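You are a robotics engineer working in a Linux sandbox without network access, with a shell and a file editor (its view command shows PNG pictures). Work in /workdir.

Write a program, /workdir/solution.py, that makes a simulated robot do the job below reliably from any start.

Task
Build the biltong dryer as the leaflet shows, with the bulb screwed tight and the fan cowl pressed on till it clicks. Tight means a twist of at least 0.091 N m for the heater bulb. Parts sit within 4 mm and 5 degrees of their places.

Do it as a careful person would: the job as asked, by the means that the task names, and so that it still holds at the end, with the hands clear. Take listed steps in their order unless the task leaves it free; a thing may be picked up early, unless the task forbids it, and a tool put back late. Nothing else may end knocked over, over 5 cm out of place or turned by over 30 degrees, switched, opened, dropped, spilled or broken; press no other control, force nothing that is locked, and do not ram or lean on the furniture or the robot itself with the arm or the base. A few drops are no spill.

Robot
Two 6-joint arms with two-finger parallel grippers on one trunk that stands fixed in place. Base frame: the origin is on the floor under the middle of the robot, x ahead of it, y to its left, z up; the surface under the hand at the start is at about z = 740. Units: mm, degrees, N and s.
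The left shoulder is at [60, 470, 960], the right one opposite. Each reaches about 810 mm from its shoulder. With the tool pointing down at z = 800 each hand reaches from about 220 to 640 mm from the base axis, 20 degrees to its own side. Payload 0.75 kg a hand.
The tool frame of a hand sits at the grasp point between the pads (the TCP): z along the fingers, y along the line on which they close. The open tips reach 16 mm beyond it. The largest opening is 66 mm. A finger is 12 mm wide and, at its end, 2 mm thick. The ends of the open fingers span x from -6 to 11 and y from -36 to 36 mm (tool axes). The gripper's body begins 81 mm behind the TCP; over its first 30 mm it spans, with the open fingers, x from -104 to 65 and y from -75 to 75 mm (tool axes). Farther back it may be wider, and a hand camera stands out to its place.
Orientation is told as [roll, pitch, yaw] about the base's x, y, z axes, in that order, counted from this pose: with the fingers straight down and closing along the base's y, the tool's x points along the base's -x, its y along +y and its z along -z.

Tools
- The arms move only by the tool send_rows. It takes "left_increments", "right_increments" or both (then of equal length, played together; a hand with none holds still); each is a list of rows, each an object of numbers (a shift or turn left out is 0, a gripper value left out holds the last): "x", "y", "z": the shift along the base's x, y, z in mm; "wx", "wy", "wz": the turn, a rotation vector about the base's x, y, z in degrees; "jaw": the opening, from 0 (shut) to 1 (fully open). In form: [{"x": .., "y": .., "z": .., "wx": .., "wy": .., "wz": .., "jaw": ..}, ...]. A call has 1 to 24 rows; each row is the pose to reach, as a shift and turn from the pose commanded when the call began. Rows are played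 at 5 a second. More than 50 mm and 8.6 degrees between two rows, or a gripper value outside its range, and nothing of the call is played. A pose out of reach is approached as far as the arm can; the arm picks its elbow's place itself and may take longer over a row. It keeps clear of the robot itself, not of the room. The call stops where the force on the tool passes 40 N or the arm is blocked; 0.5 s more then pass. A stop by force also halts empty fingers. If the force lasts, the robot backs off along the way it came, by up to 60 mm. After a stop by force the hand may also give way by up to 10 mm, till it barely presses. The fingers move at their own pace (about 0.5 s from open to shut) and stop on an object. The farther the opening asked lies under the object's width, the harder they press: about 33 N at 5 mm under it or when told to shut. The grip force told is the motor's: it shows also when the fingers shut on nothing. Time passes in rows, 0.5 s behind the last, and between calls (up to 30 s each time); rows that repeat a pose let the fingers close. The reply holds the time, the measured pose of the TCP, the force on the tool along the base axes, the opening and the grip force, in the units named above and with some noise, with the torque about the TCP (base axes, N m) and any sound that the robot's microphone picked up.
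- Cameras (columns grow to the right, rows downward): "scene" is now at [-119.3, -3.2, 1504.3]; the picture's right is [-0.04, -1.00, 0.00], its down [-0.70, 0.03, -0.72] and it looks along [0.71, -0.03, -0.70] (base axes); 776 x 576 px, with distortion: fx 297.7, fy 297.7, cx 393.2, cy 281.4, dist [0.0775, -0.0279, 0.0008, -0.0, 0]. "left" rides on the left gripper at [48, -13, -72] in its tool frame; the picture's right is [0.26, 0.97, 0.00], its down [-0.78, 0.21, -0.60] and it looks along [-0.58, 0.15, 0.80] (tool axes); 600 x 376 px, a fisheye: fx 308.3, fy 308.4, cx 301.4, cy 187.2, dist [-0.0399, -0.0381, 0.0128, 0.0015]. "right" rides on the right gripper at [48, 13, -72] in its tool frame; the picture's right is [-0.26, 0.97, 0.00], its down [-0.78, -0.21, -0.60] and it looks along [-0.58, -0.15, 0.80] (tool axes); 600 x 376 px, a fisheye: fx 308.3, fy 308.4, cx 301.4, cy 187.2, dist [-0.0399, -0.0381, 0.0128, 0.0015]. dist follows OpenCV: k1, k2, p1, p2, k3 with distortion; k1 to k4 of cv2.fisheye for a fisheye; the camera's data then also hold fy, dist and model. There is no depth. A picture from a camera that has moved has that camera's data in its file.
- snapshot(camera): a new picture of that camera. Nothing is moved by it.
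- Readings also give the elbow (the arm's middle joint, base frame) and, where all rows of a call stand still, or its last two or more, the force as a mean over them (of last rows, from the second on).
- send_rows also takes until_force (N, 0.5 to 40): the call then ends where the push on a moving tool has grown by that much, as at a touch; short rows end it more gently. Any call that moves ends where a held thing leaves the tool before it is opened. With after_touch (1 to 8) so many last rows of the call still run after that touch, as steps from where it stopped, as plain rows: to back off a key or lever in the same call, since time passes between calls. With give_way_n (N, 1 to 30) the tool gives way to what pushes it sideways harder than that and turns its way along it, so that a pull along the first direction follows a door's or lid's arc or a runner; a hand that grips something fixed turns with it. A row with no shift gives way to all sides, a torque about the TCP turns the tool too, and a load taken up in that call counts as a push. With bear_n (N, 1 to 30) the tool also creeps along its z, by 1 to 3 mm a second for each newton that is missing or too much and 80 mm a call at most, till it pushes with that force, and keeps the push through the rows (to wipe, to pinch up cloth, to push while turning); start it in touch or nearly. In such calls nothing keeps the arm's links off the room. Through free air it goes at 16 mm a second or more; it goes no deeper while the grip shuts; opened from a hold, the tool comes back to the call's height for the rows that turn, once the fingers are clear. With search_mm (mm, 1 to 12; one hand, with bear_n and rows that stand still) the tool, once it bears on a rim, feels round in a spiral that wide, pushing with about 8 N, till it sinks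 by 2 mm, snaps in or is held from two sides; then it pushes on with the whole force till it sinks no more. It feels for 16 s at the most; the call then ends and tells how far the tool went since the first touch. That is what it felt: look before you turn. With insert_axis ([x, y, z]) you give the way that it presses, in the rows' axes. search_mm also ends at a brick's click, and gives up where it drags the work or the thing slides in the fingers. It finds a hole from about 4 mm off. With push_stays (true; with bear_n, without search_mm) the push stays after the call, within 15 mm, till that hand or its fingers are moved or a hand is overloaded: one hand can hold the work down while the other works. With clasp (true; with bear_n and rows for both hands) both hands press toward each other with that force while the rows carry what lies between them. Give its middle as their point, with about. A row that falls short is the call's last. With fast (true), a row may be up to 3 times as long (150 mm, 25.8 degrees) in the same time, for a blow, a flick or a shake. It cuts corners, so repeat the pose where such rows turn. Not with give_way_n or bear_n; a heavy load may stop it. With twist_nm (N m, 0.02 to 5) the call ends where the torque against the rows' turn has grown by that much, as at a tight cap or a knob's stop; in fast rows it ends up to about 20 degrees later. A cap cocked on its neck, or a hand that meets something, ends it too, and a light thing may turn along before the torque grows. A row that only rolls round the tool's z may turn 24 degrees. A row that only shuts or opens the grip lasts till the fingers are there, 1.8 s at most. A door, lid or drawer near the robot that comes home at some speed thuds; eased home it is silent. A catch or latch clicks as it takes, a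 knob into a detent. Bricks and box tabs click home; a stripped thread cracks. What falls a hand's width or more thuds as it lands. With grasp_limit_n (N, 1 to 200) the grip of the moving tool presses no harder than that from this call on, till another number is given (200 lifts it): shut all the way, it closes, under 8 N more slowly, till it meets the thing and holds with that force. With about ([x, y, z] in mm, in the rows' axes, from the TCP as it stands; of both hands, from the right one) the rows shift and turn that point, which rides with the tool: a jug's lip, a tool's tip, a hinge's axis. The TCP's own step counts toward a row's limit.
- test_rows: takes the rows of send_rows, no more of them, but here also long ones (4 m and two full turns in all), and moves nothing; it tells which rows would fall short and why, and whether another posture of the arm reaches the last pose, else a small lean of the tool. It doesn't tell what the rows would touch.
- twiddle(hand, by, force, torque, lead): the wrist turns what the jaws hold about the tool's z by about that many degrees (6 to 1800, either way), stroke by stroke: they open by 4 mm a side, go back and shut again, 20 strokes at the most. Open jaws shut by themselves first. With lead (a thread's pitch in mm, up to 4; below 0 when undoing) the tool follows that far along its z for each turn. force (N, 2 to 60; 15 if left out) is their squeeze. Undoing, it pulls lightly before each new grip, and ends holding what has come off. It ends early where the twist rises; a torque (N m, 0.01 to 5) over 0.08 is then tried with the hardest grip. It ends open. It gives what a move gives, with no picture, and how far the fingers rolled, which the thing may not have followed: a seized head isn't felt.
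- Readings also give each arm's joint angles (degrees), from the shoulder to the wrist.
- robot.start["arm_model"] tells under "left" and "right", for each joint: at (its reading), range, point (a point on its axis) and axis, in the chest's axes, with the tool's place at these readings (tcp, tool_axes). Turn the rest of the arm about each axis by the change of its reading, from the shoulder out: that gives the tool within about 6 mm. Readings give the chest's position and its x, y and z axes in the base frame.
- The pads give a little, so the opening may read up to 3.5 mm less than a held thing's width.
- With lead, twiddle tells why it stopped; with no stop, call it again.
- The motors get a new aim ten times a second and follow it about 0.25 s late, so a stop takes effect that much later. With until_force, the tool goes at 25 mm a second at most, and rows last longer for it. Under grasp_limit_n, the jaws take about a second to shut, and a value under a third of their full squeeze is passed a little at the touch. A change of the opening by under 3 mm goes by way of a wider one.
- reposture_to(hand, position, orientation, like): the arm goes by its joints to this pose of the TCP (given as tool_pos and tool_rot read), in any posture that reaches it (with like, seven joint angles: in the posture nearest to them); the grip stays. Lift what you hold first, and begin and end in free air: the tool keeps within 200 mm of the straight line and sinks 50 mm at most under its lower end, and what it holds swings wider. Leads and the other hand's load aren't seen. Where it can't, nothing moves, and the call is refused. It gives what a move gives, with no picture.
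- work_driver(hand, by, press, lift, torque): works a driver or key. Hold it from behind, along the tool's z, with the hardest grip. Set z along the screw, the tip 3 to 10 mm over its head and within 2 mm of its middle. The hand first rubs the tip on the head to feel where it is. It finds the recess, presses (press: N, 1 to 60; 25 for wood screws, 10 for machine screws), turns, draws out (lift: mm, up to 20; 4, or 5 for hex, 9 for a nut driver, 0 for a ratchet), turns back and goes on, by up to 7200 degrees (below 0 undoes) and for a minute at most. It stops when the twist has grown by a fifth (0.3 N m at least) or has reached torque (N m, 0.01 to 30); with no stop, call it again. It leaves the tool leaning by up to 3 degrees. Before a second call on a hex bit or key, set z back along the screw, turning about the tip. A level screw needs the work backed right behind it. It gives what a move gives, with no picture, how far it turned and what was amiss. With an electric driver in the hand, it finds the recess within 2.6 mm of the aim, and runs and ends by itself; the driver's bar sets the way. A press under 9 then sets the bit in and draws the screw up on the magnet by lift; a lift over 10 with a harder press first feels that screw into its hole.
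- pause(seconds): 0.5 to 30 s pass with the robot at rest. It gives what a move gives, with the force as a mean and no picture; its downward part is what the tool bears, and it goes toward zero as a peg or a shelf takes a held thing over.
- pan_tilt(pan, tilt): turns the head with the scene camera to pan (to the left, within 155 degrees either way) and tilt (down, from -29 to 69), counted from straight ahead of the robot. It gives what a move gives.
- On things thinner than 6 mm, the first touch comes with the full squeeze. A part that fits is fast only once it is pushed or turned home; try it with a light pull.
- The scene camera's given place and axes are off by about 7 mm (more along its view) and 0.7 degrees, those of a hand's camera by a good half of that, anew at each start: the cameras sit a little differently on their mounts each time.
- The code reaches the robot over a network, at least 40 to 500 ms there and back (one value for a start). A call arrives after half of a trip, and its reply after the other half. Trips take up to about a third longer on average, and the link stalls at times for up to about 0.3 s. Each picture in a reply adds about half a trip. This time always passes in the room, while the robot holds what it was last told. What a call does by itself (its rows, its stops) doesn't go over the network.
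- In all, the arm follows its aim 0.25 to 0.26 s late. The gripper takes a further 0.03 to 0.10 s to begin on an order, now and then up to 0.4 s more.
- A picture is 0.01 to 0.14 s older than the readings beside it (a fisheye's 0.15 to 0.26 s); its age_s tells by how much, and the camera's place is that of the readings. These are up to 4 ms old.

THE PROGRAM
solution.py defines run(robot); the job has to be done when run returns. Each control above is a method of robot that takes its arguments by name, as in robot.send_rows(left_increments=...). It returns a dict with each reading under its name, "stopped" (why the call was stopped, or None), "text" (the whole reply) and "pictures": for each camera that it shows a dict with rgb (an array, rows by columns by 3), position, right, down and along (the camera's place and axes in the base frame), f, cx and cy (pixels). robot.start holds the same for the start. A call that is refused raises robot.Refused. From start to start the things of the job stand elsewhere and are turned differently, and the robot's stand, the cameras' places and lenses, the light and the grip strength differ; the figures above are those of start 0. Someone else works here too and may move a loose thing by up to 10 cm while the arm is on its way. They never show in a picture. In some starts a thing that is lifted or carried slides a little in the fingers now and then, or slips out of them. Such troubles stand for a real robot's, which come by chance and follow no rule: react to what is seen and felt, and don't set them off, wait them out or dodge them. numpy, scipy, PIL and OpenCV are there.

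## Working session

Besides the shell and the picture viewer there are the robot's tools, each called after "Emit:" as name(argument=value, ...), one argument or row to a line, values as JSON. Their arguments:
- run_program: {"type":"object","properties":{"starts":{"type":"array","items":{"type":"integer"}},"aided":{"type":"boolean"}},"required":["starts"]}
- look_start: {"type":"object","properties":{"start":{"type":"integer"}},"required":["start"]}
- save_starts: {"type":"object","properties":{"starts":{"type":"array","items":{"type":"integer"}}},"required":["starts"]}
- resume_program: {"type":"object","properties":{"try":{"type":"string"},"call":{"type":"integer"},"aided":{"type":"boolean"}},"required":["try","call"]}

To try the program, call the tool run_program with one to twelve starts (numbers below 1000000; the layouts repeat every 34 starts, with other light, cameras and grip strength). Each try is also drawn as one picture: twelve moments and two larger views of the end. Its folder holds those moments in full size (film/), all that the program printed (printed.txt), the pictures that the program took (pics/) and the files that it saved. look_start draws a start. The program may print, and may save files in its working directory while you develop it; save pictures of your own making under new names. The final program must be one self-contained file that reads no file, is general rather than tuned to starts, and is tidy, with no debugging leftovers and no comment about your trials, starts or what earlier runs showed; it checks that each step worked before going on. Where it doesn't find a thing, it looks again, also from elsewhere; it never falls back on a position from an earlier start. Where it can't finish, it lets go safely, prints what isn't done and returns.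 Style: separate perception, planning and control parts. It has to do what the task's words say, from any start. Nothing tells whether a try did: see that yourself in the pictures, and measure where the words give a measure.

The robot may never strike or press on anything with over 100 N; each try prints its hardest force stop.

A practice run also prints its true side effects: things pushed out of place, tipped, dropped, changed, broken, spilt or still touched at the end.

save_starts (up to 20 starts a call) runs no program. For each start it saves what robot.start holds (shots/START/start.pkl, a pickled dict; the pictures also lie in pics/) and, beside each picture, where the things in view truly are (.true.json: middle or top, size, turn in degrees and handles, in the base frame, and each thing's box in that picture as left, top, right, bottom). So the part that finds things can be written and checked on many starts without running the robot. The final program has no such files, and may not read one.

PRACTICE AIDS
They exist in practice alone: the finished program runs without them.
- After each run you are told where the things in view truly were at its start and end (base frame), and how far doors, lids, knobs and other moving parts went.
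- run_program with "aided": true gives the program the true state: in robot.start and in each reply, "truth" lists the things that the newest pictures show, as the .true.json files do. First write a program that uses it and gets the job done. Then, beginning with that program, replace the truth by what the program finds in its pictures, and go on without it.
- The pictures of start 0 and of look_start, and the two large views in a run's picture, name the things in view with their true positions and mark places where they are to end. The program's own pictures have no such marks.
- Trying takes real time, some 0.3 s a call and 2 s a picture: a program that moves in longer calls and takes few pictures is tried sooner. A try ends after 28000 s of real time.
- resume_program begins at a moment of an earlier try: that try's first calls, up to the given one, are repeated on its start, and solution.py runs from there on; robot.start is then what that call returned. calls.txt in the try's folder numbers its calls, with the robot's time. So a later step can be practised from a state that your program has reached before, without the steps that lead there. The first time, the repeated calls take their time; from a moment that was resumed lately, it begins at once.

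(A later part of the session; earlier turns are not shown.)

View /workdir/view/a.png

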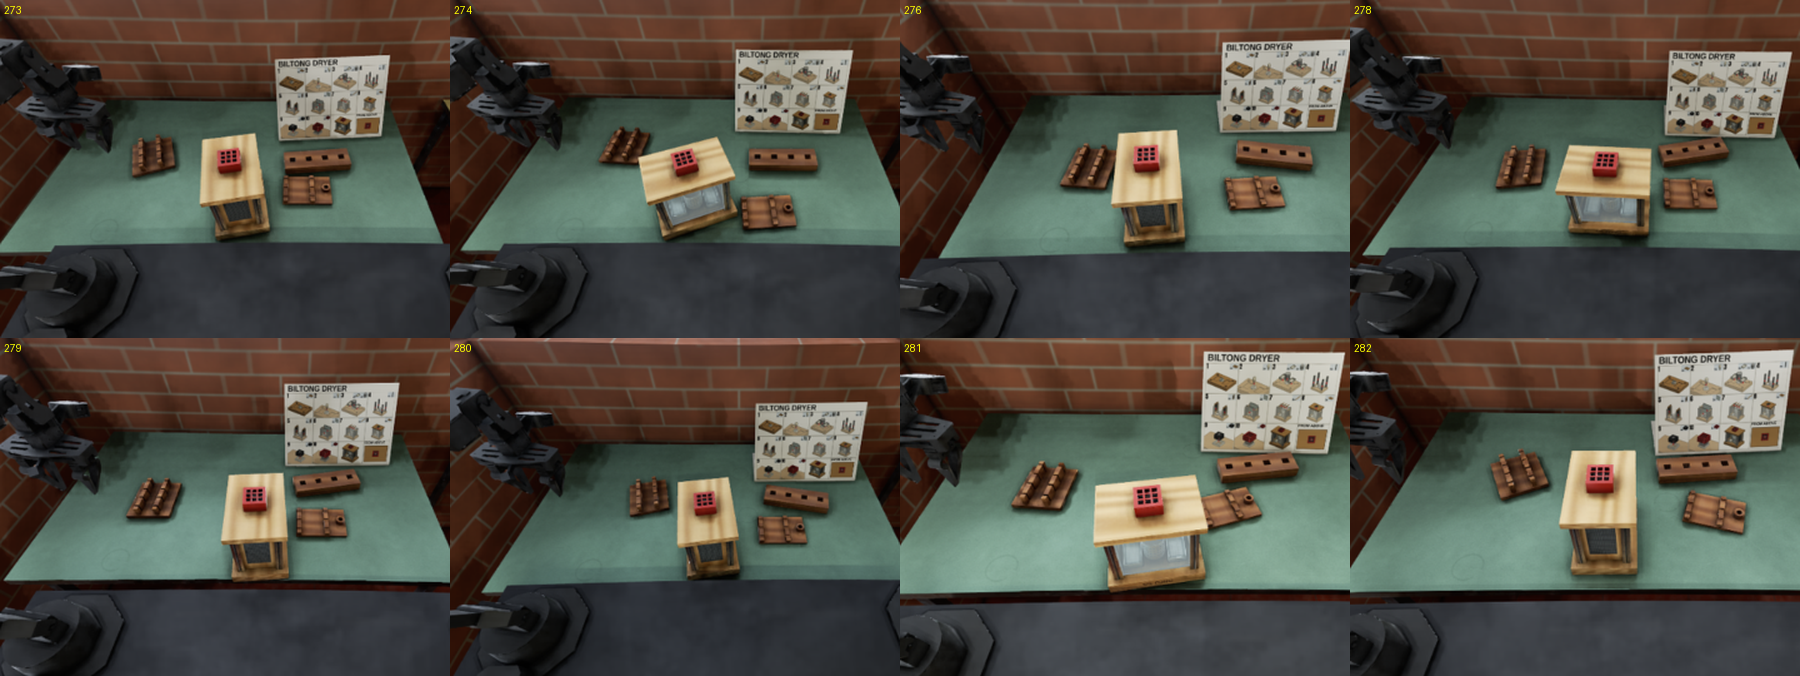

